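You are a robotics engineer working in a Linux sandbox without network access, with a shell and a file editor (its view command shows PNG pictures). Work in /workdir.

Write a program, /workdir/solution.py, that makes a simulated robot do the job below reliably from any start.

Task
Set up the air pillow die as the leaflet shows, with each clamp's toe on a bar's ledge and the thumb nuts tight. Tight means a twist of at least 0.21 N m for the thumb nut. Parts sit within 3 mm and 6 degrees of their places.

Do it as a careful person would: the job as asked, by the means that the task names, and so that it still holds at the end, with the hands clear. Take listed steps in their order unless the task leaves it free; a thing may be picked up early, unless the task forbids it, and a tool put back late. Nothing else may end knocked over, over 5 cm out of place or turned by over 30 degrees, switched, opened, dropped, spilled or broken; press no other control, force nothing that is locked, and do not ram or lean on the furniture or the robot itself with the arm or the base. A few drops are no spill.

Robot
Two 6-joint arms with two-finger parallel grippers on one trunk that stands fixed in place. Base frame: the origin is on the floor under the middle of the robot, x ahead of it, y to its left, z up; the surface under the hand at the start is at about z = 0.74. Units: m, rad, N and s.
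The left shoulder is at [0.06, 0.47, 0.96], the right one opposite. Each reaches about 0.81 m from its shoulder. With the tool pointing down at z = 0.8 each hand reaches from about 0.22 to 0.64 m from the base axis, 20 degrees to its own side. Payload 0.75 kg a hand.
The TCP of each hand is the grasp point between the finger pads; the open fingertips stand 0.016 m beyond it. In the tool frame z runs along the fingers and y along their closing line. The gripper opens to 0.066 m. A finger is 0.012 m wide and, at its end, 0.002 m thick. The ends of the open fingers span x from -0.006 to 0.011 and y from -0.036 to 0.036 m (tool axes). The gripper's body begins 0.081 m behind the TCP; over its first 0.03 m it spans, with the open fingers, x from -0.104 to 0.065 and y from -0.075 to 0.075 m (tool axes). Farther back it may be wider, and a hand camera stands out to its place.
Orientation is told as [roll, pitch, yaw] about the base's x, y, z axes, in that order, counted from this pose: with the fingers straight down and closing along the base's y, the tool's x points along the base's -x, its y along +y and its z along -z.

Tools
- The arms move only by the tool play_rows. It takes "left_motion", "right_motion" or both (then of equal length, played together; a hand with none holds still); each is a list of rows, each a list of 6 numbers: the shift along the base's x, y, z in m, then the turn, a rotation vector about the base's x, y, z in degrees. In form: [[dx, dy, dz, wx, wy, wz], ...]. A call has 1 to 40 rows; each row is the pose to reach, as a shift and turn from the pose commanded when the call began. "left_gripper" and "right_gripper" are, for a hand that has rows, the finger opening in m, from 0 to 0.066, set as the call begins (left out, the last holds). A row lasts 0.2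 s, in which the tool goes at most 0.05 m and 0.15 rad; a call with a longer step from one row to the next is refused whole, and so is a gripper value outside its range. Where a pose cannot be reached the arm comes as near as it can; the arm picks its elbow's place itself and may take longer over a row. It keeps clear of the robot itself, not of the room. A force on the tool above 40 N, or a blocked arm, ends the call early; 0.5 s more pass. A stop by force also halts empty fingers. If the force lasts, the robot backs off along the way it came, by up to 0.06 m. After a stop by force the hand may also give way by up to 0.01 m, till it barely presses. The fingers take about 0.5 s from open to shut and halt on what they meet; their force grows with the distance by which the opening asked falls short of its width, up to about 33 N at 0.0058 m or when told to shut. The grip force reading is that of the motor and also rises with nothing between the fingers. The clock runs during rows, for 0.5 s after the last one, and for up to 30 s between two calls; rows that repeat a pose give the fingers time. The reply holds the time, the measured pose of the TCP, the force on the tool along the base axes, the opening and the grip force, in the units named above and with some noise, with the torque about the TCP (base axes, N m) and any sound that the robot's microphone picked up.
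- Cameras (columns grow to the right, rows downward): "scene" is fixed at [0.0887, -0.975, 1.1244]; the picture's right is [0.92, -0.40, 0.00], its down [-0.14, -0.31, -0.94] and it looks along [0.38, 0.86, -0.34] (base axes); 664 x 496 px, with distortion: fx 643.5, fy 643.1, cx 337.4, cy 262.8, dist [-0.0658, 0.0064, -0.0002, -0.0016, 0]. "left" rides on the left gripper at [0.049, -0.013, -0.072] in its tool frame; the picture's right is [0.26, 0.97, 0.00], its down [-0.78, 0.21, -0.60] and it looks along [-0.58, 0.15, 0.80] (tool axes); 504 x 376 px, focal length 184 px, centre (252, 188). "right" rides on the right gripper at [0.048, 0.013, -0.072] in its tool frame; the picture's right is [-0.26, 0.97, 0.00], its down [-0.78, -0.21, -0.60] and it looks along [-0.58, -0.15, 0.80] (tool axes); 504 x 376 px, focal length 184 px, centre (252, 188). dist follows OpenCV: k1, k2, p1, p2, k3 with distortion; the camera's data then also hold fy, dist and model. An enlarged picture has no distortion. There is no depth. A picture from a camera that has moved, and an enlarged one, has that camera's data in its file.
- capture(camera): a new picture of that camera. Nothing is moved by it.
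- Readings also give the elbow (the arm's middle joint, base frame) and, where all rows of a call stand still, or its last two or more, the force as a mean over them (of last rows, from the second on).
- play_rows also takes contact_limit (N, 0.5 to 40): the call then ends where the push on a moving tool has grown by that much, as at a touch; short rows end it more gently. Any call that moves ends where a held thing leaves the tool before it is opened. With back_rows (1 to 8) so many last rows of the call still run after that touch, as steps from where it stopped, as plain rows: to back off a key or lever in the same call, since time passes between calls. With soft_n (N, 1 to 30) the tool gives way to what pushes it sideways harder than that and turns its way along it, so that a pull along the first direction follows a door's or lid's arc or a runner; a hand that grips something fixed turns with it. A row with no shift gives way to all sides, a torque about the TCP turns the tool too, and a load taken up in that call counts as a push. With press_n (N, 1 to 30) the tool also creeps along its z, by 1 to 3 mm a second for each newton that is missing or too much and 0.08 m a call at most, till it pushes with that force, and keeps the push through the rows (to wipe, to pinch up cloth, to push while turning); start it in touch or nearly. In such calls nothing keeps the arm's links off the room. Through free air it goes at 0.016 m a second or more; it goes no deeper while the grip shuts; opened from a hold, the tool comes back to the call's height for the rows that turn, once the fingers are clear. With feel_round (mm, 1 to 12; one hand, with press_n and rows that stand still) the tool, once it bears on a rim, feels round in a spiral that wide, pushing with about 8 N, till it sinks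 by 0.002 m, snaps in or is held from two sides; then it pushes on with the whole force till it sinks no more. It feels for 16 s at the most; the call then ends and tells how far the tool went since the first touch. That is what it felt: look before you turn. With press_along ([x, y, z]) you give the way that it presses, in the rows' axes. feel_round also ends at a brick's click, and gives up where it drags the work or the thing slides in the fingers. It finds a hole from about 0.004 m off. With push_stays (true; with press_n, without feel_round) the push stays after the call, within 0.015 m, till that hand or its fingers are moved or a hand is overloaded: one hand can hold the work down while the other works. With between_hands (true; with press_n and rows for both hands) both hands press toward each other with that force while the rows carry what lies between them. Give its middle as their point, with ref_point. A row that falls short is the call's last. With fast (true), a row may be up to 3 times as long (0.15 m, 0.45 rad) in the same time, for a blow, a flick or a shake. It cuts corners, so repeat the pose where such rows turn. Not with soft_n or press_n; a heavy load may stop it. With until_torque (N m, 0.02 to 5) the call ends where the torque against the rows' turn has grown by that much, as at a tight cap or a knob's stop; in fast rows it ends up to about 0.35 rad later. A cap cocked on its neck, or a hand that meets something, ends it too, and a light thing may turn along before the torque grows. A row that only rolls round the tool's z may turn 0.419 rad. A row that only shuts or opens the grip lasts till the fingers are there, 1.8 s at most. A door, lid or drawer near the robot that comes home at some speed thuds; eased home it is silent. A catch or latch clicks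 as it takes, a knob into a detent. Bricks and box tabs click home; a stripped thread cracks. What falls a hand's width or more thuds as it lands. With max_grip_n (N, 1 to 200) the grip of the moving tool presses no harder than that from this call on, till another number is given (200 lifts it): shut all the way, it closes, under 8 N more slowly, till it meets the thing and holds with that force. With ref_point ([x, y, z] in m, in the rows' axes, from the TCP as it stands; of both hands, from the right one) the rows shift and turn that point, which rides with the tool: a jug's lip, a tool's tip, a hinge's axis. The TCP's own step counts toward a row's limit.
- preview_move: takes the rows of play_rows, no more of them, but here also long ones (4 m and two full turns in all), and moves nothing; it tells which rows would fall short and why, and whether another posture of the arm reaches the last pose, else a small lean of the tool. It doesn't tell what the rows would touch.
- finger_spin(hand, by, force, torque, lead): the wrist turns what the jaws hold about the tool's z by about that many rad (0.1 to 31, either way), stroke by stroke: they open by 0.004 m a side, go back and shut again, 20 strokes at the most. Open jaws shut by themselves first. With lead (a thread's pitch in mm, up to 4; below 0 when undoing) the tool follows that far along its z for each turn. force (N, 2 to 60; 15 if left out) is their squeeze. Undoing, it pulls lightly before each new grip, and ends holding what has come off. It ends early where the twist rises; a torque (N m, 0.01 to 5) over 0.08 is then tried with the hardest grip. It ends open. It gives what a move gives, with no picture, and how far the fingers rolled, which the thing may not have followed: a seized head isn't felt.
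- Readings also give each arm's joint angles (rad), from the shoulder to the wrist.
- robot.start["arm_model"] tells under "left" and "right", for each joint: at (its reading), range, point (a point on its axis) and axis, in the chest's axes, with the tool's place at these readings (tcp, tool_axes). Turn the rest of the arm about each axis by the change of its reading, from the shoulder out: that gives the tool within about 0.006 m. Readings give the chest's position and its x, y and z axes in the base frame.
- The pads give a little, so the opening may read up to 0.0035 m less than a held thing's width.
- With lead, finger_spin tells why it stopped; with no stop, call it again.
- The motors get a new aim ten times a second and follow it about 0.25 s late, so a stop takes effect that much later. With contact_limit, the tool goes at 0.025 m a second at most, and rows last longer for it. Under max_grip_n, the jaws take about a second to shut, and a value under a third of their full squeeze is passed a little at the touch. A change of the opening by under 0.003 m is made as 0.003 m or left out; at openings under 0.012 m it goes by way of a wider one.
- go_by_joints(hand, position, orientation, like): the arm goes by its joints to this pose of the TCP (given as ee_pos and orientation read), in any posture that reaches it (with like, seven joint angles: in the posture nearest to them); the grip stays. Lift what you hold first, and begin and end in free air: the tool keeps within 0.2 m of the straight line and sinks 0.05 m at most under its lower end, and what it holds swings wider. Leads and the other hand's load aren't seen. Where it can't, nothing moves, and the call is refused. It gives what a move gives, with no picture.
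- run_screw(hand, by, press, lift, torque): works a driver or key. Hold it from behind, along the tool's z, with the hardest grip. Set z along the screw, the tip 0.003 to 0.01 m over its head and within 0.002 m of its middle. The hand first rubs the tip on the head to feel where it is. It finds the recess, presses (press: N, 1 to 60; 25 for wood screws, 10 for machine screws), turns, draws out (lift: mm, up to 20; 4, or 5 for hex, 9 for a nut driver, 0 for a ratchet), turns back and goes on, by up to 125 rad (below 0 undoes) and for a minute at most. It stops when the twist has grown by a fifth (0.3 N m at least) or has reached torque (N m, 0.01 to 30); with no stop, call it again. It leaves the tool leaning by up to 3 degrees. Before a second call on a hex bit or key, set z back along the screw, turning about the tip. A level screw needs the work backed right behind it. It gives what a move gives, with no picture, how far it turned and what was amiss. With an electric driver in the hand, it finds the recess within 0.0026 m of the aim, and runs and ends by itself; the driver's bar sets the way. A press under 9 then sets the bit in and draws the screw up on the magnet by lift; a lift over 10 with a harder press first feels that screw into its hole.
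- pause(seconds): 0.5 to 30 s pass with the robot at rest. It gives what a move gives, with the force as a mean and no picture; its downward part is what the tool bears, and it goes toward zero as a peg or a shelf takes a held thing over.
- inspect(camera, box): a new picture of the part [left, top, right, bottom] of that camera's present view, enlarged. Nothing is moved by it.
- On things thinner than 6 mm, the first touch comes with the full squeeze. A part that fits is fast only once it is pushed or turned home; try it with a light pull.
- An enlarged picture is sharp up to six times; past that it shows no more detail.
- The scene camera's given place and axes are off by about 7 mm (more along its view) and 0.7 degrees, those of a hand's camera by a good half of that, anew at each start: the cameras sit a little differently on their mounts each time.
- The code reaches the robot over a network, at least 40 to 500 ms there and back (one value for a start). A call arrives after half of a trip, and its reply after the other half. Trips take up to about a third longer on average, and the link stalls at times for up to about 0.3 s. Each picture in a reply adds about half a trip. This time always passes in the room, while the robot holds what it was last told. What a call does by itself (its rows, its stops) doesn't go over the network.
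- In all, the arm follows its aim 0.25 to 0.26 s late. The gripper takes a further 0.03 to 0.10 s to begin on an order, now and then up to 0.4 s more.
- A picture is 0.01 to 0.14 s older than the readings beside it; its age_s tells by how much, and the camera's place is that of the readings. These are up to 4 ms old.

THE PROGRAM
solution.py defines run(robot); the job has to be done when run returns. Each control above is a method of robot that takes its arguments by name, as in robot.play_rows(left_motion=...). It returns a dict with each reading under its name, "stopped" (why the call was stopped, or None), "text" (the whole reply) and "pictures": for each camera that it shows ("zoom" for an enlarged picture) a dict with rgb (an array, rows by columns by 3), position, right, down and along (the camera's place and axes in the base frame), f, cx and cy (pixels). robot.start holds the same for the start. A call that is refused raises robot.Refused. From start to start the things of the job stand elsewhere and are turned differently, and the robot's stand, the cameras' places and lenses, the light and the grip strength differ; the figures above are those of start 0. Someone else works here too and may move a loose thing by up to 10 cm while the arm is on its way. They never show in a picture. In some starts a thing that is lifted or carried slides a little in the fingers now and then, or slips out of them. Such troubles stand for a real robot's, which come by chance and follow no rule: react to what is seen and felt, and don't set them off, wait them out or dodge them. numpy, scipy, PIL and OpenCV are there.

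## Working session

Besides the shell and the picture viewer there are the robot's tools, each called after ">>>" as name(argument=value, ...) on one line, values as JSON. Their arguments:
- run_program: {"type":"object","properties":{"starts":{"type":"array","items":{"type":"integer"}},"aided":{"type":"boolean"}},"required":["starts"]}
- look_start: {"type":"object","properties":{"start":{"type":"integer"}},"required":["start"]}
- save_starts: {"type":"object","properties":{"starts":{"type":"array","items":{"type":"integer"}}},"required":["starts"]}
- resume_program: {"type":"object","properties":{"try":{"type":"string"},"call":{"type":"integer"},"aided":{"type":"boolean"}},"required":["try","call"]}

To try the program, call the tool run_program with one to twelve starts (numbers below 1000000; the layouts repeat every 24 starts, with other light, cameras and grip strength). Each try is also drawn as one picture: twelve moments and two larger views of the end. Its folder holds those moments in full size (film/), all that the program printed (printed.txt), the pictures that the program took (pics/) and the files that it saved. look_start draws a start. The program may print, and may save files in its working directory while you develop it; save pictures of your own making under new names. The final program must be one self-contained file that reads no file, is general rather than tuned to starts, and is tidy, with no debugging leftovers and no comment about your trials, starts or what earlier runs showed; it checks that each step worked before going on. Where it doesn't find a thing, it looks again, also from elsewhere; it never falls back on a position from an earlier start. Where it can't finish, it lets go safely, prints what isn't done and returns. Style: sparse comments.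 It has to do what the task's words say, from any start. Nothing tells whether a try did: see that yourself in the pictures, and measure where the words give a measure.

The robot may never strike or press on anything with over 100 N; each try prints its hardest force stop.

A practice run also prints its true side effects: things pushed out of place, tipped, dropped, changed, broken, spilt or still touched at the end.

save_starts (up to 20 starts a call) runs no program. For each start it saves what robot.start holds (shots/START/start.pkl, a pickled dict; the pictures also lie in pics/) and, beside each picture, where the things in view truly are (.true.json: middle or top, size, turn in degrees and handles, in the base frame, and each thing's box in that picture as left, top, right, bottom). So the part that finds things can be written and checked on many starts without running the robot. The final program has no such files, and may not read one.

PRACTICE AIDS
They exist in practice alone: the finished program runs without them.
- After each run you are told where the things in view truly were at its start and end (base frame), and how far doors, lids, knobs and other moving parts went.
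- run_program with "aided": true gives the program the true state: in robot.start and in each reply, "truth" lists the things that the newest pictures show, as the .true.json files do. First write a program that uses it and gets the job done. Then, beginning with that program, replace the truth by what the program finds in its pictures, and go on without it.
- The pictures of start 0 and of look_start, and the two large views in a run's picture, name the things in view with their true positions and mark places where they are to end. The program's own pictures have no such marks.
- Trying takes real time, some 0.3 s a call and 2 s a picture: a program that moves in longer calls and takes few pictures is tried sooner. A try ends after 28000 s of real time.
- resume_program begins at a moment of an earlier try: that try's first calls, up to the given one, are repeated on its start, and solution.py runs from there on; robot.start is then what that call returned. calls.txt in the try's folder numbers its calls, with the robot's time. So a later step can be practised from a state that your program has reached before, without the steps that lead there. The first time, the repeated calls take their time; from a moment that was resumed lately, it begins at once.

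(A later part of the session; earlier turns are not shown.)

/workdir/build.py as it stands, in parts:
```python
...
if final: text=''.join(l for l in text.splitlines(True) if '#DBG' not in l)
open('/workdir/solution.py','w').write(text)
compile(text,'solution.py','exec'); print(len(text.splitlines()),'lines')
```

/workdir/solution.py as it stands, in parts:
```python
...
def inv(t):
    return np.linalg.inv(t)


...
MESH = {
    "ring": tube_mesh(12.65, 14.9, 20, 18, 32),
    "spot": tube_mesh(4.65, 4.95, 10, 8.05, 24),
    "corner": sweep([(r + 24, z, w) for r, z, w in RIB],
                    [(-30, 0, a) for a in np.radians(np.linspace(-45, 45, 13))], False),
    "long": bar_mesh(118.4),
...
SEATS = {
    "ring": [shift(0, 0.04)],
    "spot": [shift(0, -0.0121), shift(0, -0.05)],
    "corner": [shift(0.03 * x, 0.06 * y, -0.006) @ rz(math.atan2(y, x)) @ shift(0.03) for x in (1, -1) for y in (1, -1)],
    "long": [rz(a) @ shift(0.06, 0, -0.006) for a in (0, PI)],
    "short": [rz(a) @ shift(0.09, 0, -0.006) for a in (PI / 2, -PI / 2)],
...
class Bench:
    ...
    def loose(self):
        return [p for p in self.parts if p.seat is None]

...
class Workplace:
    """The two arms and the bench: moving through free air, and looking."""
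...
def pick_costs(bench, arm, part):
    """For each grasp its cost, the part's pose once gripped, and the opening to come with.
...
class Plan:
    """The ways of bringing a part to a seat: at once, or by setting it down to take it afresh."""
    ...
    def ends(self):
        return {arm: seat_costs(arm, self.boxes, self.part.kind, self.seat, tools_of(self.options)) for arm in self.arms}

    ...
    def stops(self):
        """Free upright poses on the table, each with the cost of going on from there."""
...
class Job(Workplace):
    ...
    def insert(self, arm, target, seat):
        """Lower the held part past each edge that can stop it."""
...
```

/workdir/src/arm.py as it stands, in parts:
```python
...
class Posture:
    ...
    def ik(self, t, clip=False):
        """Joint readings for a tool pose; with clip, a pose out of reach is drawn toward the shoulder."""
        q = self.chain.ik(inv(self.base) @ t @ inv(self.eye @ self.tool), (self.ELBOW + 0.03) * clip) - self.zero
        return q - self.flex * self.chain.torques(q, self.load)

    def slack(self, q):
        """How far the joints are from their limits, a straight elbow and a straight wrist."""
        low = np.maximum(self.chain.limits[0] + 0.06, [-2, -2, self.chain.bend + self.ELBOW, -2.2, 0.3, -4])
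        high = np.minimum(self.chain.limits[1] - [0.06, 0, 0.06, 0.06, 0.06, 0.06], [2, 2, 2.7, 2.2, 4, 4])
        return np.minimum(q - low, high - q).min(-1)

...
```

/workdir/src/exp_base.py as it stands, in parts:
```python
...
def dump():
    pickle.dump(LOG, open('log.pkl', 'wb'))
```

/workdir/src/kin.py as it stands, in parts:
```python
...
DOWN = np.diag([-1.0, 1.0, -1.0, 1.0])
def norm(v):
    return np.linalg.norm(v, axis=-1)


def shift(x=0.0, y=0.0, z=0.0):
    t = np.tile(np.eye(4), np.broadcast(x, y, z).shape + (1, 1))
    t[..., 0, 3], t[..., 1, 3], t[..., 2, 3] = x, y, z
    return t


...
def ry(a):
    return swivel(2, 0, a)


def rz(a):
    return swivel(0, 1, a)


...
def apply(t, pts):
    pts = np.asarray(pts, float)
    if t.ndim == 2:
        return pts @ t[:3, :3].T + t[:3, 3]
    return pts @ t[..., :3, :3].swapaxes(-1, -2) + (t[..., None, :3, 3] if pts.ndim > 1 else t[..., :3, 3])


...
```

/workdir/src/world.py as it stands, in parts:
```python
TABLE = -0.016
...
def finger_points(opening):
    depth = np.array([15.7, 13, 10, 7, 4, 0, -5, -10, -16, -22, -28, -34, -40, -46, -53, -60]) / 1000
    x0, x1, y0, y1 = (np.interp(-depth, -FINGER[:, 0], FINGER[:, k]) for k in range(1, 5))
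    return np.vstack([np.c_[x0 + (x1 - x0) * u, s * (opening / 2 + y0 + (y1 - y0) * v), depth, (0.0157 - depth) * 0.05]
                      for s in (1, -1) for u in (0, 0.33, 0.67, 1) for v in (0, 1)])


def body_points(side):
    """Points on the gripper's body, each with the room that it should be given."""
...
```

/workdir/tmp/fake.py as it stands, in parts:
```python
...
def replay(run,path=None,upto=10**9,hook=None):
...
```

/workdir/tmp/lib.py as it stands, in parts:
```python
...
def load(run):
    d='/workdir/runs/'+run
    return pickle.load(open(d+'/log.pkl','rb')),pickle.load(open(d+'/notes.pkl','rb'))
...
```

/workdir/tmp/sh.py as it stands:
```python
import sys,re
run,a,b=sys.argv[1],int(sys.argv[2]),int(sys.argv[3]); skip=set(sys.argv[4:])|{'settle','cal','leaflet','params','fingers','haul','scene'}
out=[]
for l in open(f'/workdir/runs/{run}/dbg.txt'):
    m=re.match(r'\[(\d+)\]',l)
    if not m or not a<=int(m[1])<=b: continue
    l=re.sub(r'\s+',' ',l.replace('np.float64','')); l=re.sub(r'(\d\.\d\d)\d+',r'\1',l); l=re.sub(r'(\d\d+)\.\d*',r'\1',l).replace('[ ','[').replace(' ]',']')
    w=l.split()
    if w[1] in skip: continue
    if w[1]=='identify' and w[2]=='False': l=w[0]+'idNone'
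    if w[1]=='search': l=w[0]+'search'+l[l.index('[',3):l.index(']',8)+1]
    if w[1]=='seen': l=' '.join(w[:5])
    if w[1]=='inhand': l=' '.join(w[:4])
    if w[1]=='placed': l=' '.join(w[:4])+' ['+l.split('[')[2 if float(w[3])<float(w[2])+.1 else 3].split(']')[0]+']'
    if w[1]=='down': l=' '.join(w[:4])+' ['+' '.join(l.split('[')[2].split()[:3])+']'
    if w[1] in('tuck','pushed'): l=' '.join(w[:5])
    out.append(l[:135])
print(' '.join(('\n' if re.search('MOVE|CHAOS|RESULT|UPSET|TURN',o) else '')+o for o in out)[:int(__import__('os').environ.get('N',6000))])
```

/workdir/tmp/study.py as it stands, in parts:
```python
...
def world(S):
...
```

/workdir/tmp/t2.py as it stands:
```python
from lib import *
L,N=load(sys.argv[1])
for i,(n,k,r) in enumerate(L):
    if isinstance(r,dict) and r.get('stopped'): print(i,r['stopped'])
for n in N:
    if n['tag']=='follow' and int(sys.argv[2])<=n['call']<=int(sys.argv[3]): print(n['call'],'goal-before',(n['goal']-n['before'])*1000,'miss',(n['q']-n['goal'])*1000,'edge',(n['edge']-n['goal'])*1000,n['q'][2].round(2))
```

```bash
cd /workdir; python tmp/sh.py 032_start129 255 400 seen inhand closed PUT along | cut -c1-900; echo; grep -n "MOVE nut\|TURN" runs/032_start137/dbg.txt | cut -c1-150 | head -30; tail -30 runs/032_start137/dbg.txt | cut -c1-160
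```

```text
[255] identify ('long', True) [145 164 0.] [0. 0. 1.] 60 1.74  [255]search[126 175 -6.] [258] sized corner True [255 437 -0.92] [0. -0. 1.] 0 0.77 [(173, 1, [0.0, -0.0, 1.0]), (157, 0, [0.0, -0.0, 1.0]), (66, 1, [0.0, -0.0, [267] sized long True [145 165 -0.44] [0.01 -0. 1.] 0 0.79 [(159, 1, [0.0, -0.0, 1.0]), (150, 0, [0.0, -0.0, 1.0]), (65, 0, [-0.2, 0.0, 
[267] MOVE corner ('left', False, (5.8), 51, 0.01, 0) [219 319 0.74] [-51 81 -6.] 486  
[277] UPSET stopped in row 3 (left hand): the force on the tool passed its limit at 54 N (the readings are from after the stop); the co [283] slid corner 0.5 0.57 [0.69 0.29 -0.28 9.82 5.11 32]  
[288] MOVE corner ('left', True, (0.7), 0, 0.01, 0) [-172 240 0.] [-51 81 -6.] 529  [306] down 0 6.0 [0.03 -0.17 0.48] [311] placed 0.82 0.83 [-0.32 0.42 0.29 -1.59 -1.92 -7.39] 
[311] MOVE corner None None [-51 -81 -6.] 563  [312] END 568 422 

446:[855] MOVE nut ('right', True, np.float64(4.9), 49, 0.027, 96) [ -66.67 -220.49   -8.73] [102.   0.  10.] 1254.7
458:[880]  TURN right 8.21 49.0 24.49 48.0 28.0 0.68 1296.4
582:[1170]  TURN right 10.49 49.0 24.49 48.0 28.0 0.68 1701.4
656:[1309]  TURN right 10.49 49.0 24.49 48.0 28.0 0.68 1890.9
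665:[1333]  TURN right 10.49 49.0 24.49 48.0 28.0 0.68 1922.8
680:[1362]  TURN right 10.49 49.0 24.49 48.0 28.0 0.68 1962.8
689:[1380]  TURN right 10.49 49.0 24.49 48.0 28.0 0.68 1986.0
692:[1386] MOVE nut ('right', False, np.float64(3.4), 18, 0.027, 6) [  71.69 -391.38   -9.37] [  0. 132.  10.] 1993.0
702:[1404] MOVE nut ('left', True, np.float64(1.7), 25, 0.027, -102) [-172.   32.   -9.] [  0. 132.  10.] 2025.7
714:[1432]  TURN left 2.59 31.0 21.18 276.0 92.0 0.91 2071.7
766:[1543]  TURN left 2.99 25.0 21.19 272.0 84.0 0.83 2274.0
825:[1619] MOVE nut ('right', True, np.float64(1.4), 25, 0.027, 18) [  96.25 -241.98   -8.99] [-102.    0.   10.] 2383.4
838:[1643]  TURN right 1.69 0.0 19.2 34.0 328.0 0.74 2427.7
858:[1692]  TURN right 2.15 10.0 20.39 286.0 130.0 0.9 2545.1
916:[1764] MOVE nut None None [  -0. -132.   10.] 2669.1
[1732]    step 0.1 0.05 0.27 26.5 [ 0.52  0.28  1.11 -7.52 -3.33 31.08]
[1733]    step 0.1 0.03 0.16 26.9 [ 0.23  0.17  1.08 -5.47 -0.87 17.99]
[1734]    step 0.1 0.01 0.12 27.0 [ 0.88 -0.02  1.06 -2.35  0.15 10.22]
[1735]    step 0.1 0.0 0.07 26.8 [ 1.22 -0.01  1.13 -1.57  0.07  5.26]
[1736]    step 0.1 0.0 0.06 26.5 [ 0.78 -0.09  1.19 -3.36 -1.54  5.85]
[1737]    step 0.1 0.0 0.28 26.5 [ 0.87 -0.16  1.17 -7.06 -2.7  30.98]
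[1738]    step 0.1 0.0 0.21 26.8 [ 0.05  0.1   1.18 -4.27  4.44 21.03]
[1739]    step 0.07 0.0 0.15 27.0 [ 0.78 -0.18  1.1  -6.11  3.08 17.65]
[1742]    settle 0 [ 0.32 -0.55 -0.69  0.54 -0.35 -0.25]
[1743]   height 0.8 199 0.0 [-0.31  0.19 -0.1   5.12 -3.44  0.02]
[1744]   grip 26.5 0.01 9.08 [ 0.52 -0.45 -0.09  0.57 -0.33 -0.15]
[1745]    step 0.1 0.0 0.22 26.8 [ 0.33  0.47 -0.18 -4.34 -4.6  28.18]
[1746]    step 0.1 0.0 0.11 27.0 [ 0.24  1.05 -0.23  0.44 -5.85 15.41]
[1747]    step 0.1 0.0 0.04 27.0 [ 0.36  0.89 -0.39 -0.8  -1.68  9.62]
[1748]    step 0.1 0.0 -0.0 26.7 [ 0.25  0.01 -0.75  4.77 -0.25  1.71]
[1749]    step 0.1 0.0 0.25 26.4 [ 0.06 -0.06 -0.83 -4.7  -4.4  26.11]
[1750]    step 0.1 0.0 0.27 26.7 [-0.04  0.35 -0.97 -5.98 -8.02 34.06]
[1751]    step 0.1 0.0 0.15 27.0 [ 0.05  0.14 -1.03 -2.41 -1.09 20.22]
[1752]    step 0.1 0.0 0.11 27.0 [-0.01  0.1  -1.07 -4.05 -0.32 16.37]
[1753]    step 0.1 0.0 0.03 26.7 [-0.05 -0.03 -1.09 -1.7   1.74  5.  ]
[1754]    step 0.1 0.0 0.14 26.4 [ 0.1  -0.43 -0.81 -1.92  0.84 16.31]
[1755]    step 0.1 0.0 0.2 26.7 [-0.31 -0.63 -0.7  -7.99 -1.9  25.98]
[1756]    step 0.1 0.0 0.18 26.9 [ 0.02  0.13 -0.88 -6.26  0.75 23.63]
[1757]    step 0.1 0.0 0.12 27.0 [-0.44 -0.21 -0.6  -3.44  1.54 12.05]
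[1758]    step 0.1 0.0 0.06 26.8 [ 0.16  0.08 -0.41 -2.59  2.51  3.93]
[1759]    step 0.1 0.0 0.07 26.5 [-0.31 -0.01 -0.3  -2.57  1.73  9.37]
[1760]    step 0.1 0.0 0.32 26.5 [-0.11  0.13 -0.3  -9.39  1.18 34.14]
[1764]   height 0.65 196 0.0 [ 0.04 -0.22 -0.09  1.21 -2.1   0.  ]
[1764] MOVE nut None None [  -0. -132.   10.] 2669.1
[1765] END 2392.7 2681.4
```

```bash
cd /workdir; for s in 126 142 133 125; do echo "== $s"; grep -E "MOVE|UPSET|TURN|straighten" runs/032_start$s/dbg.txt | awk '{ if ($2=="MOVE") printf "%s%s%s ", $1, $3, ($5=="True,")?"":"*"; else if ($2=="UPSET") printf "%sUPSET(%s) ", $1, ($0 ~ /left the tool|has gone/)?"drop":"stop"; else printf "%s%s ", $1, substr($2,1,4) }'; echo; done
```

```text
== 126
[87]ring* [105]ring [126]spot [150]spot [174]corner [195]corner* [211]corner [238]corner [266]corner [290]long [360]corner [369]UPSET(drop) [394]corner [420]long* [440]long [484]short [532]short* [542]UPSET(drop) [557]short* [586]short* [617]short [668]clamp* [686]clamp [722]clamp* [739]clamp [780]clamp* [798]clamp [827]clamp [866]nut* [885]nut [915]TURN [1051]TURN [1145]nut* [1162]nut [1184]UPSET(stop) [1203]UPSET(stop) [1204]UPSET(stop) [1205]UPSET(stop) [1206]UPSET(stop) [1207]UPSET(stop) [1208]UPSET(drop) [1488]stra [1499]stra [1514]nut [1779]nut [2446]nut* [2464]nut [2551]stra [2566]nut [2668]stra [2693]nut 
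== 142
[106]ring [130]spot [157]spot [180]corner [206]corner* [224]corner [251]corner [275]corner* [292]corner [315]long* [377]long [457]corner [487]long* [522]long* [539]long [606]long [655]short [699]short* [720]short [765]clamp [813]clamp [843]clamp [868]clamp [892]nut [914]UPSET(stop) [1096]nut [1120]TURN [1265]TURN [1347]nut* [1369]nut [1397]nut [1496]nut [1729]UPSET(stop) [1864]UPSET(stop) [1947]nut [2183]UPSET(stop) [2452]nut [2479]TURN 
== 133
[66]ring [88]spot [107]spot [128]corner [155]corner* [171]corner [180]UPSET(drop) [196]corner* [224]corner* [252]corner [275]corner [288]corner [311]corner [341]long [422]corner [466]corner [495]long [514]long [529]long [545]long [560]long [563]long [581]long [596]long [612]long [627]long [642]long [645]long [664]long* [683]long [744]corner [774]short [820]short* [840]short [882]clamp [962]stra [979]stra [993]stra [1006]stra [1019]clamp* [1039]clamp [1062]clamp [1085]clamp [1107]nut [1129]TURN [1310]TURN [1457]TURN [1575]TURN [1646]TURN [1693]TURN [1717]TURN [1741]TURN [2242]nut* [2260]nut [2293]TURN [2328]TURN [2398]nut [2421]TURN [2470]TURN [2545]nut [2567]TURN [2605]TURN 
== 125
[80]ring* [100]ring [120]spot [140]spot [164]corner [179]corner [211]corner* [227]corner [263]corner [284]corner [287]corner [290]corner [311]corner* [323]UPSET(stop) [335]corner [359]long [443]corner [471]long [667]corner [694]long [697]long [737]short [777]short* [795]short [850]clamp [877]clamp [906]clamp* [926]clamp [950]clamp* [969]clamp [993]nut* [1013]nut [1082]nut [1110]TURN [1271]TURN [1355]nut* [1375]nut [1402]TURN [1438]TURN [1507]nut [1537]TURN [1576]TURN [1636]nut [1662]TURN [1754]TURN 
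```

```bash
cd /workdir/tmp; cat study.py | head -50; cat ../src/kin.py | sed -n 88,136p
```

```text
exec(open('/workdir/tmp/lib.py').read())
import os
class R: pass
NAME={'corner electrode':('corner',45,-.0003),'long bar electrode':('long',90,.003),'short bar electrode':('short',90,.003),'toe clamp':('clamp',90,-.01),'valve ring electrode':('ring',0,0),'spot electrode':('spot',0,0),'thumb nut':('nut',0,0)}
PL=[(.47,-.05),(.42,.1),(.52,0),(.52,-.05),(.42,-.1),(.52,.05),(.52,.1),(.47,-.05),(.47,.05),(.57,.05),(.47,0),(.42,.1),(.52,-.05),(.52,0),(.47,-.1),(.47,0),(.47,.05),(.57,-.05),(.42,-.1),(.42,.05),(.52,0),(.47,-.05),(.52,-.05),(.42,-.1)]
def on_ray(base,leaf): return leaf[0,3],leaf[1,3],TABLE
def world(S):
    r=R(); r.start=pickle.load(open(f'/workdir/shots/{S}/start.pkl','rb'))
    f=f'/workdir/tmp/bench{S}.pkl'
    if not os.path.exists(f):
        w=Workplace(r); pickle.dump((w.bench.base,w.bench.leaflet),open(f,'wb'))
    base,leaf=pickle.load(open(f,'rb'))
    X,Y=PL[S]
    bench=Bench(shift(-X,-Y,TABLE-.74)); bench.leaflet=shift(*on_ray(base,leaf))@rz(heading(leaf))
    arms=[Arm(r,h,bench.base) for h in('left','right')]
    for t in json.load(open(f'/workdir/shots/{S}/pics/000_scene.true.json'))['things']:
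        k,a,o=NAME[t['name']]
        bench.parts.append(Part(k,shift(t['centre'][0]-X,t['centre'][1]-Y,TABLE)@rz(math.radians(t['yaw']+a))@shift(-o)))
    rng=np.random.default_rng(S)
    while sum(p.kind=='nut' for p in bench.parts)<4:
        p=Part('nut',shift(rng.uniform(-.18,.2),rng.uniform(-.48,-.2),TABLE))
        if clearance(bench.boxes()[1:],p.pose,part_points(p),.05)>.04 and norm((p.centre-arms[1].shoulder)[:2])<.7: bench.parts.append(p)
    return bench,arms,X,Y
if __name__=='__main__':
  for S in map(int,sys.argv[1:]):
    bench,arms,X,Y=world(S); relays=0; out=[]; t0=time.time()
    for kind in COUNT:
        for i,seat in enumerate(SEATS[kind]):
            txt=f'{kind}{i}'; worst=0
            for n in range(4):
                loose=[p for p in bench.parts if p.kind==kind and p.seat is None]
                m=choose(bench,arms,loose,seat)
                if m is None:
                    txt+=' NONE'; worst=99; p=min(loose,key=lambda p:min(pick_costs(bench,a,p)[0].min() for a in arms))
                    txt+=' pick %.1f'%min(pick_costs(bench,a,p)[0].min() for a in arms)+str(p.centre*1000)
                    p.pose=p.seat=seat; break
                worst=max(worst,m.cost)
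                txt+=' %s%s(%.0f,%.0f|%.1f)'%('' if m.seated else '~',m.arm.hand[0],math.degrees(m.grasp.tilt),m.grasp.along*1000,m.cost)
                tw=math.degrees(wrap(heading(m.source)-heading(m.part.pose)))
                if kind not in ROUND and abs(tw)>1: txt+=' TW%.0f'%tw
                m.part.pose=m.target
                if m.seated:
                    d=apart(m.target,seat)
                    if kind not in ROUND and norm(d)>1e-6: txt+=' rel z%.0f r%s'%(d[2]*1000,np.round(np.degrees(d[3:])))
                    if kind=='nut':
                        o=[(c[k]+TURNING[k].cost,a.hand[0],math.degrees(TURNING[k].tilt),math.degrees(sp[k])) for a in arms for c,b,sp in [sweeps(a,bench.boxes(m.part),seat,tools_of(TURNING))] for k in range(len(c))]
                        txt+=' turn %.1f %s t%.0f sw%.0f'%min(o); worst=max(worst,min(o)[0])
                    m.part.pose=m.part.seat=seat; break
            if worst>3.2 or 'TW' in txt or 'rel' in txt: out.append(txt)
            relays+=txt.count('~')


class Chain:
    """Closed-form kinematics of one arm, with the joints of both arms counted the same way round."""

    def __init__(self, model, chest):
        pts = np.array(model["point"])
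        side = np.sign(model["axis"][0][2])
        self.sign = np.array([side, 1, 1, side, 1, side])
        self.shoulder = pts[1] + chest
        self.upper, self.fore, self.hand = norm(pts[3] - pts[1]), norm(pts[5] - pts[3]), norm(model["tcp"] - pts[5])
        arm = pts[3] - pts[1]
        self.bend = math.atan2(norm(arm[:2]), arm[2]) - model["at"][1]
        self.limits = np.sort(np.delete(np.array(model["range"]), 2, 0) * self.sign[:, None]).T

    def links(self, q):
        q = np.moveaxis(q, -1, 0)
        waist = shift(*self.shoulder) @ rz(q[0])
        elbow = waist @ ry(q[1] + self.bend) @ shift(z=self.upper) @ ry(q[2] - self.bend)
        wrist = elbow @ shift(z=self.fore) @ rz(q[3])
        return waist, elbow, wrist, wrist @ ry(q[4]) @ rz(q[5]) @ shift(z=self.hand)

    def fk(self, q):
        return self.links(q)[3]

    def ik(self, t, elbow=0.0):
        x, y, z = np.moveaxis(t[..., :3, 3] - self.hand * t[..., :3, 2] - self.shoulder, -1, 0)
        c = (x * x + y * y + z * z - self.upper ** 2 - self.fore ** 2) / (2 * self.upper * self.fore)
        e = np.arccos(np.clip(c, -1, math.cos(elbow)))
        a = np.arctan2(np.hypot(x, y), z) - np.arctan2(self.fore * np.sin(e), self.upper + self.fore * np.cos(e))
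        m = ry(-a - e) @ rz(-np.arctan2(y, x)) @ t
        return np.stack([np.arctan2(y, x), a - self.bend, e + self.bend, np.arctan2(m[..., 1, 2], m[..., 0, 2]),
                         np.arccos(np.clip(m[..., 2, 2], -1, 1)), np.arctan2(m[..., 2, 1], -m[..., 2, 0])], -1)

    def torques(self, q, load=0.0):
        """What gravity puts on each joint, from rough masses of the links."""
        waist, elbow, wrist, tool = (t[..., :3, :] for t in self.links(q))
        load = np.asarray(load)[..., None]
        hand = tool[..., 2] * (0.07 + load * self.hand)
        fore = hand + (1.3 + load) * (wrist[..., 3] - elbow[..., 3])
        upper = fore + (2.2 + load) * (elbow[..., 3] - waist[..., 3])
        pairs = ((waist[..., 2], upper), (waist[..., 1], upper), (elbow[..., 1], fore), (wrist[..., 2], hand),
                 (wrist[..., 1], hand), (tool[..., 2], hand))
        return np.stack([9.8 * (a[..., 1] * m[..., 0] - a[..., 0] * m[..., 1]) for a, m in pairs], -1)


def read_pose(reply, hand):
    a, b, c = reply[hand + "_orientation"]
    return shift(*reply[hand + "_ee_pos"]) @ rz(c) @ ry(b) @ rx(a) @ DOWN
```

```bash
cd /workdir/tmp; cat > t4.py <<'EOF'
from study import *
bench,arms,X,Y=world(17)
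arm=arms[1]; c=arm.chain; print(c.upper,c.fore,c.hand,c.bend,c.limits)
bench.parts=[]; bench.leaflet=None
# farthest fingertip for each tip height, tilt and roll
for h in (0.002,0.0035,0.008,0.014,0.022,0.03):
    out=[]
    for roll in (0,10,-10,20,-20,30,-30,180):
        best=(0,0)
        for tilt in np.arange(30,80,1.):
            R=ry(-np.radians(tilt))@DOWN@rz(np.radians(roll))
            fp=apply(R,finger_points(0)[:,:3]); z=TABLE+h-fp[:,2].min()
            bp=body_points(-1)
            if (apply(R,bp[:,:3])[:,2]+z-bp[:,3]+0.003).min()<TABLE: break
            d=np.arange(0.6,0.85,0.001)
            T=shift(arm.shoulder[0]+d,arm.shoulder[1],z)@R
            ok=arm.slack(arm.ik(T))>0
            if ok.any():
                r=d[ok].max()+apply(R,np.array([0.0033,0,0.0132]))[0]
                best=max(best,(r,tilt))
        out.append('%d:%.3f@%d'%(roll,*best))
    print(h,*out)
for S in range(24):
    bench,arms,X,Y=world(S)
    far=sorted(((min(norm((p.centre-a.shoulder)[:2]) for a in arms),p.kind) for p in bench.parts),reverse=True)[:3]
    print(S,['%s %.3f'%(k,d) for d,k in far])
EOF
python t4.py; grep -n "gone\|sized" ../runs/03*_start*/dbg.txt ../runs/027*/dbg.txt | grep -c gone
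```

```text
0.30588380146715843 0.30001933271041054 0.19982314680737065 0.19580861996195165 [[-3.05 -1.82  0.03 -3.05 -1.83 -3.05]
 [ 3.05  1.22  3.11  3.05  2.2   3.05]]
0.002 0:0.737@49 10:0.737@49 -10:0.737@49 20:0.737@49 -20:0.737@49 30:0.737@49 -30:0.737@49 180:0.000@0
0.0035 0:0.738@49 10:0.738@49 -10:0.738@49 20:0.738@49 -20:0.738@49 30:0.737@49 -30:0.737@49 180:0.000@0
0.008 0:0.740@50 10:0.741@50 -10:0.741@50 20:0.741@50 -20:0.741@50 30:0.740@50 -30:0.740@50 180:0.000@0
0.014 0:0.744@51 10:0.744@51 -10:0.744@51 20:0.744@51 -20:0.744@51 30:0.743@50 -30:0.743@50 180:0.000@0
0.022 0:0.747@51 10:0.748@52 -10:0.748@52 20:0.747@51 -20:0.747@51 30:0.747@51 -30:0.747@51 180:0.000@0
0.03 0:0.753@53 10:0.753@53 -10:0.753@53 20:0.753@53 -20:0.753@53 30:0.753@53 -30:0.753@53 180:0.000@0
0 ['corner 0.725', 'clamp 0.597', 'long 0.584']
1 ['corner 0.622', 'corner 0.597', 'nut 0.580']
2 ['clamp 0.652', 'corner 0.650', 'corner 0.632']
3 ['clamp 0.696', 'corner 0.688', 'corner 0.679']
4 ['corner 0.712', 'corner 0.688', 'ring 0.597']
5 ['corner 0.732', 'corner 0.698', 'nut 0.691']
6 ['nut 0.670', 'corner 0.667', 'corner 0.657']
7 ['spot 0.694', 'short 0.692', 'nut 0.657']
8 ['nut 0.582', 'nut 0.580', 'corner 0.574']
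9 ['corner 0.736', 'long 0.704', 'ring 0.704']
10 ['corner 0.703', 'corner 0.655', 'short 0.618']
11 ['short 0.676', 'clamp 0.585', 'spot 0.575']
12 ['clamp 0.715', 'corner 0.715', 'nut 0.646']
13 ['corner 0.680', 'spot 0.666', 'clamp 0.661']
14 ['corner 0.692', 'clamp 0.673', 'corner 0.597']
15 ['clamp 0.691', 'corner 0.663', 'corner 0.659']
16 ['corner 0.721', 'clamp 0.713', 'corner 0.702']
17 ['nut 0.700', 'corner 0.689', 'nut 0.681']
18 ['clamp 0.602', 'short 0.577', 'nut 0.550']
19 ['clamp 0.662', 'clamp 0.612', 'corner 0.572']
20 ['short 0.692', 'clamp 0.643', 'clamp 0.629']
21 ['short 0.649', 'corner 0.633', 'nut 0.607']
22 ['corner 0.644', 'long 0.634', 'nut 0.602']
23 ['corner 0.711', 'spot 0.641', 'clamp 0.634']
39
```

```bash
cd /workdir; grep -E "nut" runs/032_start137/dbg.txt | grep -E "identify|gone|sized" | cut -c1-200; cat > tmp/get.py <<'EOF'
"""state(run, call) -> module, job (cached)"""
import sys,io,os,pickle,contextlib,importlib.util
sys.path.insert(0,'/workdir/tmp')
from fake import *
def state(run,call,path='/workdir/solution.py'):
    f=f'/workdir/tmp/st_{run}_{call}.pkl'
    if not os.path.exists(f):
        made=[]
        def hook(m):
            init=m.Workplace.__init__
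            def wrapped(self,*a,**k): made.append(self); init(self,*a,**k)
            m.Workplace.__init__=wrapped
        with contextlib.redirect_stdout(io.StringIO()): m=replay(run,upto=call,hook=hook)
        sys.modules['sol']=m; w=made[0]
        class P(pickle.Pickler):
            def persistent_id(self,o):
                if type(o).__name__=='Logged': return 'robot'
                if type(o).__name__=='Mesh': return next(k for k,v in m.MESH.items() if v is o)
        with open(f,'wb') as h: P(h).dump(w)
    spec=importlib.util.spec_from_file_location('sol',path); m=importlib.util.module_from_spec(spec); spec.loader.exec_module(m); sys.modules['sol']=m
    class U(pickle.Unpickler):
        def persistent_load(self,i): return None if i=='robot' else m.MESH[i]
    w=U(open(f,'rb')).load()
    for p in w.bench.parts:
        if p.seat is not None: p.seat=next(s for s in m.SEATS[p.kind] if np.allclose(s,p.seat))
    np.set_printoptions(precision=2,suppress=True,linewidth=200)
    return m,w
EOF
cd tmp; cat > t5.py <<'EOF'
from get import *
m,w=state('032_start137',1764); globals().update({k:v for k,v in vars(m).items() if not k.startswith('__')})
b=w.bench
for p in b.parts:
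    if p.kind=='nut': print(p.centre*1000,p.flat,p.fallen,p.seat is not None,p.failures,p.tight)
p=b.loose()[0]; seat=SEATS['nut'][3]
pl=Plan(b,w.arms,p,seat)
for a in w.arms: print(a.hand,pick_costs(b,a,p)[0].min(),pl.ends[a][0].min(),norm((p.centre-a.shoulder)[:2]))
print(pl.stops[1].min(), inv(b.leaflet)@np.r_[p.centre,1], b.leaflet[:3,3])
EOF
time python t5.py
```

```text
[14] identify ('nut', True) [ -66.12 -220.57   -9.05] [-0.  0.  1.] 0.0 1.41
[50] identify ('nut', True) [  96.56 -242.64   -9.03] [-0. -0.  1.] 0.0 1.44
[73] identify ('nut', True) [  72.25 -390.92   -9.  ] [ 0. -0.  1.] -0.0 1.48
[77] identify ('nut', True) [ 171.77 -410.02   -9.09] [-0. -0.  1.] -0.0 1.52
[612] gone nut [ -66.12 -220.57   -9.05] 0.21
[616] identify ('nut', True) [ -66.67 -220.2    -8.9 ] [-0.  0.  1.] 0.0 1.76
[619] identify ('nut', False) [ 307.42 -115.8    -1.66] [ 0.62  0.75 -0.23] -5.48 1.16
[628] sized nut True [ -66.67 -220.49   -8.73] [-0.  0.  1.] 0 0.83 [(74, 1, [-0.0, 0.0, 1.0]), (69, 0, [-0.0, -0.0, 1.0]), (21, 0, [-0.0, -0.0, -1.0])]
[639] identify ('nut', True) [  96.25 -241.98   -8.99] [-0.  0.  1.] 0.0 1.43
[813] identify ('nut', True) [  71.69 -391.38   -9.37] [-0. -0.  1.] -0.0 1.31
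[ 307.42 -115.8    -1.66] False True False 0 False
[102.     0.    17.03] True False True 0 True
[  0.   132.    17.46] True False True 0 True
[-102.    0.   17.] True False True 0 True
left inf inf 1.0351946250870845
right inf 0.6620766626291089 0.871256994621038
2.0053282298474713 [ 0.09 -0.21  0.01  1.  ] [ 0.2   0.08 -0.01]
real	2m18.598s
user	2m27.380s
sys	0m4.227s
```

```bash
cd /workdir; N=9000 python tmp/sh.py 032_start126 1140 1800 seen closed along step grip search | cut -c1-1800
```

```text
[1145] height 0.64 230 0.0 [-0.05 0.14 0.05 5.65 4.1 -0.01]  
[1145] MOVE nut ('right', False, (2.3), 10, 0.02, 54) [-80 -469 -8.85] [0. 132 10] 1610  [1155] inhand 0.83 0.83 [1155] PUT False 2.13 (array([-172, -96, -16]), array([0., 0., 1.]))  [1158] inhand 0.88 0.88 
[1162] MOVE nut ('left', True, (0.7), 10, 0.02, -120) [-172 -96 -9.] [0. 132 10] 1639  [1176] inhand 0.72 0.71 [1176] PUT True 0.45 [0. -0. 5.2 0. 0. 0.]  [1179] inhand 0.93 0.93 
[1184] UPSET stopped in row 4 (left hand): the force on the tool passed its limit at 40 N (the readings are from after the stop); the c [1188] inhand 0.23 0.87 [1188] PUT True 0.45 [0. -0. 5.2 0. 0. -34]  [1192] inhand 0.88 0.88 [1201] down 0 0.5 [0.3 -1.5 -7.58] 
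[1203] UPSET stopped in row 13 (left hand): the arm was blocked (hand on something outside); the commanded pose is now the measured one 
[1204] UPSET stopped in row 6 (left hand): the force on the tool passed its limit at 40 N (the readings are from after the stop); the c 
[1205] UPSET stopped in row 7 (left hand): the force on the tool passed its limit at 49 N (the readings are from after the stop); the c 
[1206] UPSET stopped in row 7 (left hand): the force on the tool passed its limit at 40 N (the readings are from after the stop); the c 
[1207] UPSET stopped in row 7 (left hand): the force on the tool passed its limit at 40 N (the readings are from after the stop); the c 
[1208] UPSET stopped in row 6 (left hand): the held thing left the tool; the commanded pose is now the measured one  [1222]idNone [1225]idNone [1230]idNone [1247]idNone [1248]idNone [1255]idNone [1256]idNone [1259]idNone [1262]idNone [1265]idNone [1277]idNone [1290] identify ('nut', False) [-75 45 13] [-0.32 -0.6 0.73] 111 1.26  [1299] sized nut False [-67 51 16] [-0.38 0.46 0.8] 1 0.09 [(-38, 0, [-0.4, 0.5, 0.8]), (-40, 0, [-0.4, -0.5, 0.8])]  [1302]idNone [1313]idNone [1318]idNone [1335]idNone [1349] gone nut [104 -197 -8.62] 0.0  [1350]idNone [1357] identify ('nut', True) [105 -196 -9.33] [-0. 0. 1.] -0.0 1.46  [1358]idNone [1371]idNone [1376]idNone [1377] identify ('nut', False) [-103 105 5.18] [-0.51 -0.34 -0.79] -139 1.17  [1378]idNone [1388] sized nut True [105 -197 -8.83] [-0. -0. 1.] 0 0.82 [(73, 1, [-0.0, -0.0, 1.0]), (70, 0, [-0.0, -0.0, 1.0]), (24, 1, [0.0, 0.0,  [1399] sized nut False [-64 105 41] [-0.52 0.38 -0.76] 1 0.02 [(-23, 0, [-0.5, 0.4, -0.8]), (-38, 0, [-0.4, -0.2, 0.9]), (-59, 0, [-0.5 [1402]idNone [1440]idNone [1441]idNone [1459] identify ('nut', False) [-0.56 131 22] [-0. 0.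 1.] -5.72 1.33  [1468] sized nut False [-0.06 131 21] [-0.01 -0. 1.] 0 0.76 [(59, 0, [-0.0, -0.0, 1.0]), (11, 0, [-0.0, -0.0, -1.0]), (-28, 1, [0.0, -0 [1473] placed 0.81 0.8 [0.27 0.49 0.55 0.81 -2.62 16] [1478] placed 0.86 0.85 [0.4 -0.27 0.58 0.29 -1.61 2.84] [1483] placed 0.88 0.89 [-0.37 -0.13 0.55 1.64 -3.99 0.54] [1488] placed 0.77 0.78 [0.05 0.9 0.52 -1.56 10 -106] [1488] straighten left True -1.0 0.0 0.34 [-20 -20 -20 -109 337 621]  [1492] pushed [2.96 0.42 0.13] [1493] pushed [-0.23 1.42 -1.68] [1494] pushed [-0.73 1.02 0.42] [1499] placed 0.48 0.57 [0.43 -0.16 0.64 42 16 -14] [1499] straighten left True 1.0 0.0 0.42 [-18 22 -20 134 331 -759]  [1507] pushed [-2.42 
[1514] MOVE nut ('left', True, (0.6), 0, 0.02, -24) [-0.06 131 21] [0. 132 10] 2228  [1529]idNone [1534]idNone [1542]idNone [1575]idNone [1584]idNone [1587]idNone [1594]idNone [1595]idNone [1600]idNone [1612]idNone [1665]idNone [1666]idNone [1671]idNone [1678]idNone [1681]idNone [1684]idNone [1701] identify ('nut', False) [-123 57 40] [0.61 0.5 -0.62] -127 1.38  [1711] sized nut False [-108 53 17] [-0.27 0.94 -0.21] 3 0.11 [(-38, 0, [-0.3, 0.9, -0.2]), (-38, 0, [0.7, 0.5, -0.5]), (-43, 0, [0.8,  [1722]idNone [1725]idNone [1745]idNone [1748]idNone [1770] identify ('nut', False) [0.59 130 22] [-0. -0. 1.] -3.11 1.17  [1779] sized nut False [-0.27 131 22] [-0.01 -0. 1.] 0 0.76 [(60, 0, [-0.0, -0.0, 1.0]), (11, 0, [-0.0, -0.0, -1.0]), (-29, 1, [0.0, 0. 
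[1779] MOVE nut ('left', True, (0.6), 1, 0.02, -24) [-0.27 131 22] [0. 132 10] 2721  [1793]idNone [1796]idNone
```

```bash
cd /workdir; grep -E "^\[(11[6-9][0-9]|120[0-9]|151[4-9]|152[0-2])\]" runs/032_start126/dbg.txt | cut -c1-200 | grep -v UPSET; cd tmp; python t2.py 032_start126 1176 1204 | cut -c1-200; cat zz.py
```

```text
[1162] MOVE nut ('left', True, np.float64(0.7), 10, 0.027, -120) [-172.  -96.   -9.] [  0. 132.  10.] 1639.5
[1166]   seen 0.77 168 0.83 [ 1.87 -0.58 -0.31  1.67  0.52  0.  ]
[1167]    settle 0 [-0.9   0.07  1.4   4.32  0.14 -1.73]
[1168]   seen 0.71 198 0.8 [ 0.19  0.02  0.05  1.11 -1.33 -0.  ]
[1173]    settle 4 [-0.43 -0.23  0.18 -3.5  -1.49  5.2 ]
[1174]   closed 26.4 27.0
[1176]   inhand 0.72 0.71 162 [-0.82 -0.01  0.32  3.13  7.22  1.74] [-0.9  -0.02  0.4   3.61  8.62  3.43] 26.4
[1176]  PUT True 0.45 [ 0.  -0.   5.2  0.   0.   0. ]
[1179]   inhand 0.93 0.93 162 [ 0.01 -0.01  0.04 -0.75 -3.77  1.66] [ 0.   -0.02  0.06 -0.89 -3.71  0.25] 26.4
[1183]    settle 3 [-0.18  0.24 -1.36 -1.46 -1.89 -1.78]
[1188]   inhand 0.23 0.87 179 [  0.62   0.6   -0.49  -8.07 102.95  11.59] [ -1.15  -0.22  -7.13 -12.95  13.16  -5.04] 26.1
[1188]  PUT True 0.45 [  0.    -0.     5.2    0.     0.   -34.91]
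[1192]   inhand 0.88 0.88 168 [-0.14 -0.08 -0.   -5.41 12.52 12.08] [-0.16 -0.08  0.02 -5.79 12.82  5.64] 26.1
[1200]    settle 7 [  0.31  -1.3  -13.57   3.16   1.47  -6.65]
[1201]   down 0 0.5 [ 0.3  -1.5  -7.58  5.13  1.43 -4.64]
[1514]   placed 0.75 0.76 120 [ 0.45 -0.58  0.53 -2.93  1.    0.31] [ 0.54 -0.55  1.02 -1.03 -8.67  0.22] 0.97
[1514] MOVE nut ('left', True, np.float64(0.6), 0, 0.027, -24) [ -0.06 131.72  21.71] [  0. 132.  10.] 2228.7
[1517]   seen 0.77 179 0.75 [  0.35   0.03  -0.17   0.84  -4.37 -19.35]
[1518]    settle 0 [-0.49 -0.59 -1.25 -0.73  3.83 -2.65]
[1519]   seen 0.65 209 0.11 [ -0.23   0.18  -0.17   4.31  -2.13 -21.98]
[1522] search left [  0.26 131.71  21.54] 1 339 ['nut']
369 stopped in row 8 (left hand): the held thing left the tool; the commanded pose is now the measured one
542 stopped in row 7 (left hand): the held thing left the tool; the commanded pose is now the measured one
1184 stopped in row 4 (left hand): the force on the tool passed its limit at 40 N (the readings are from after the stop); the commanded pose is now the measured one
1186 stopped (left hand): the force on the tool passed its limit at 40 N (the readings are from after the stop); the commanded pose is now the measured one
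1203 stopped in row 13 (left hand): the arm was blocked (hand on something outside); the commanded pose is now the measured one
1204 stopped in row 6 (left hand): the force on the tool passed its limit at 40 N (the readings are from after the stop); the commanded pose is now the measured one
1205 stopped in row 7 (left hand): the force on the tool passed its limit at 49 N (the readings are from after the stop); the commanded pose is now the measured one
1206 stopped in row 7 (left hand): the force on the tool passed its limit at 40 N (the readings are from after the stop); the commanded pose is now the measured one
1207 stopped in row 7 (left hand): the force on the tool passed its limit at 40 N (the readings are from after the stop); the commanded pose is now the measured one
1208 stopped in row 6 (left hand): the held thing left the tool; the commanded pose is now the measured one
1177 goal-before [  473.37    85.2   -151.63   170.42   337.51 -2195.44] miss [ 2.03  2.74 -1.84 -1.88 -0.6  -0.72] edge [  2.93  -9.43 -12.     3.51   0.16  -2.  ] 1.13
1180 goal-before [ -0.64  30.4   18.27   0.55 -50.21  -3.52] miss [ 0.47  1.71  5.34 -0.51 -0.58  4.92] edge [  0.97 -10.16  12.69   3.93  -5.73  -1.82] 1.15
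1181 goal-before [ 0.   -1.71 -5.34  0.83  0.58 -4.92] miss [-0.34  2.75 -4.47  0.78 -0.43 -3.25] edge [  1.69 -45.21 -11.35   3.93   0.31  -3.05] 1.14
1182 goal-before [ 0.   -2.75  4.47 -0.78  0.    3.25] miss [ 0.4   0.6   9.26 -2.01 -6.41  5.88] edge [  1.69 -45.21  11.36  -2.32  -2.64   5.65] 1.15
1183 goal-before [-0.53 -0.6  -9.26  2.01  6.84 -5.88] miss [ 0.26 -0.78  6.32  0.32 -8.12  0.72] edge [  0.97 -45.21 -10.23   3.93   0.31  -2.24] 1.15
1185 goal-before [  0.   -45.7  -17.06  -3.14  61.98  10.34] miss [  1.91  46.22  -7.78   1.87 -18.27  -8.24] edge [  1.69 -45.02 -12.    -2.33   2.28   4.18] 1.13
1187 goal-before [  0.   -33.63 -14.11  -2.07  47.17   7.68] miss [ -0.66  38.39   5.94   3.86 -37.61  -8.37] edge [  1.69 -47.17 -10.06  -2.8    4.36   6.18] 1.12
1189 goal-before [  0.   -43.69 -20.2   -2.61  63.1   10.32] miss [  0.09  50.62   6.63   1.2  -47.7   -8.91] edge [  1.69 -49.18 -11.6   -2.77   6.38   8.18] 1.1
1190 goal-before [ -3.56 -55.83   4.22   9.72  36.89  32.22] miss [ -1.4   52.75   3.66   3.72 -45.33 -13.25] edge [  0.97 -51.11   9.21   4.02   8.36  10.18] 1.11
1193 goal-before [ -2.46 -11.62  -1.12   7.32  12.13  12.21] miss [ -2.31  27.26  -7.56   2.4  -15.92  -6.29] edge [  1.32 -53.37   8.4    3.14  -5.49  12.18] 1.1
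1194 goal-before [  2.31 -27.26   7.56  -2.4   15.92   6.29] miss [ -2.25  25.03  -2.76   2.23 -21.25   3.15] edge [  2.42 -55.37   8.4   -2.66  -5.49  13.76] 1.11
1195 goal-before [  2.25 -25.03   2.76  -2.23  21.25  -3.15] miss [ -2.99  29.45 -10.43   3.67 -13.26  -2.35] edge [  2.42 -57.37   9.09  -2.66  -3.49  -2.42] 1.1
1196 goal-before [  2.99 -29.45  10.43  -3.67  13.26   2.35] miss [ -2.87  26.78  -4.84   3.68 -19.89  -6.61] edge [  2.42 -57.98  11.09  -2.66  -1.49  -1.83] 1.11
1197 goal-before [  2.87 -26.78   4.84  -3.68  19.89   6.61] miss [ -3.12  27.65  -6.2    4.57 -16.97  -5.11] edge [  2.42 -57.98  12.3   -3.58   0.51  12.97] 1.1
1198 goal-before [  3.12 -27.65   6.2   -4.57  16.97   5.09] miss [ -2.24  28.21  -6.87   2.14 -16.73  -1.55] edge [  2.42 -57.98  13.85  -4.72   2.51  14.25] 1.1
1199 goal-before [  2.24 -28.21   6.87  -2.14  16.73   1.58] miss [ -1.47  31.28 -12.12  -0.25 -11.29  -4.68] edge [  2.98 -57.98  15.57  -5.25   4.51  -1.83] 1.1
1200 goal-before [  1.47 -31.28  12.12   0.25  11.29   5.09] miss [ -2.78  26.75  -2.92   3.57 -21.11  -1.41] edge [  2.98 -57.98  16.95   2.54   6.51  14.5 ] 1.11
1201 goal-before [  2.76 -12.47   7.49  -2.62   2.57  -2.48] miss [-3.61 15.63 -9.77  4.02 -1.88 -0.89] edge [  2.98 -58.05  17.    -5.26  10.41  -0.66] 1.11
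exec(open('/workdir/tmp/lib.py').read())
ims=[]; D={}
for a in sys.argv[1:]:
    if '_' in a: L,N=D.setdefault(a,None) or load(a); r=a.split('start')[1]; continue
    raw=a.endswith('r'); c=int(a.rstrip('r'))
    items=[(MESH[n['kind']],n['t']) for n in N if n['call']==c and n['tag']=='fit'][-1:]
    ims.append(draw(Picture(shot(L,c)),[] if raw else items,1,f'{r}:{c}'))
sheet(ims,'tmp/a.png',cols=4 if len(ims)<13 else 6,w=504 if len(ims)<13 else 336)
```

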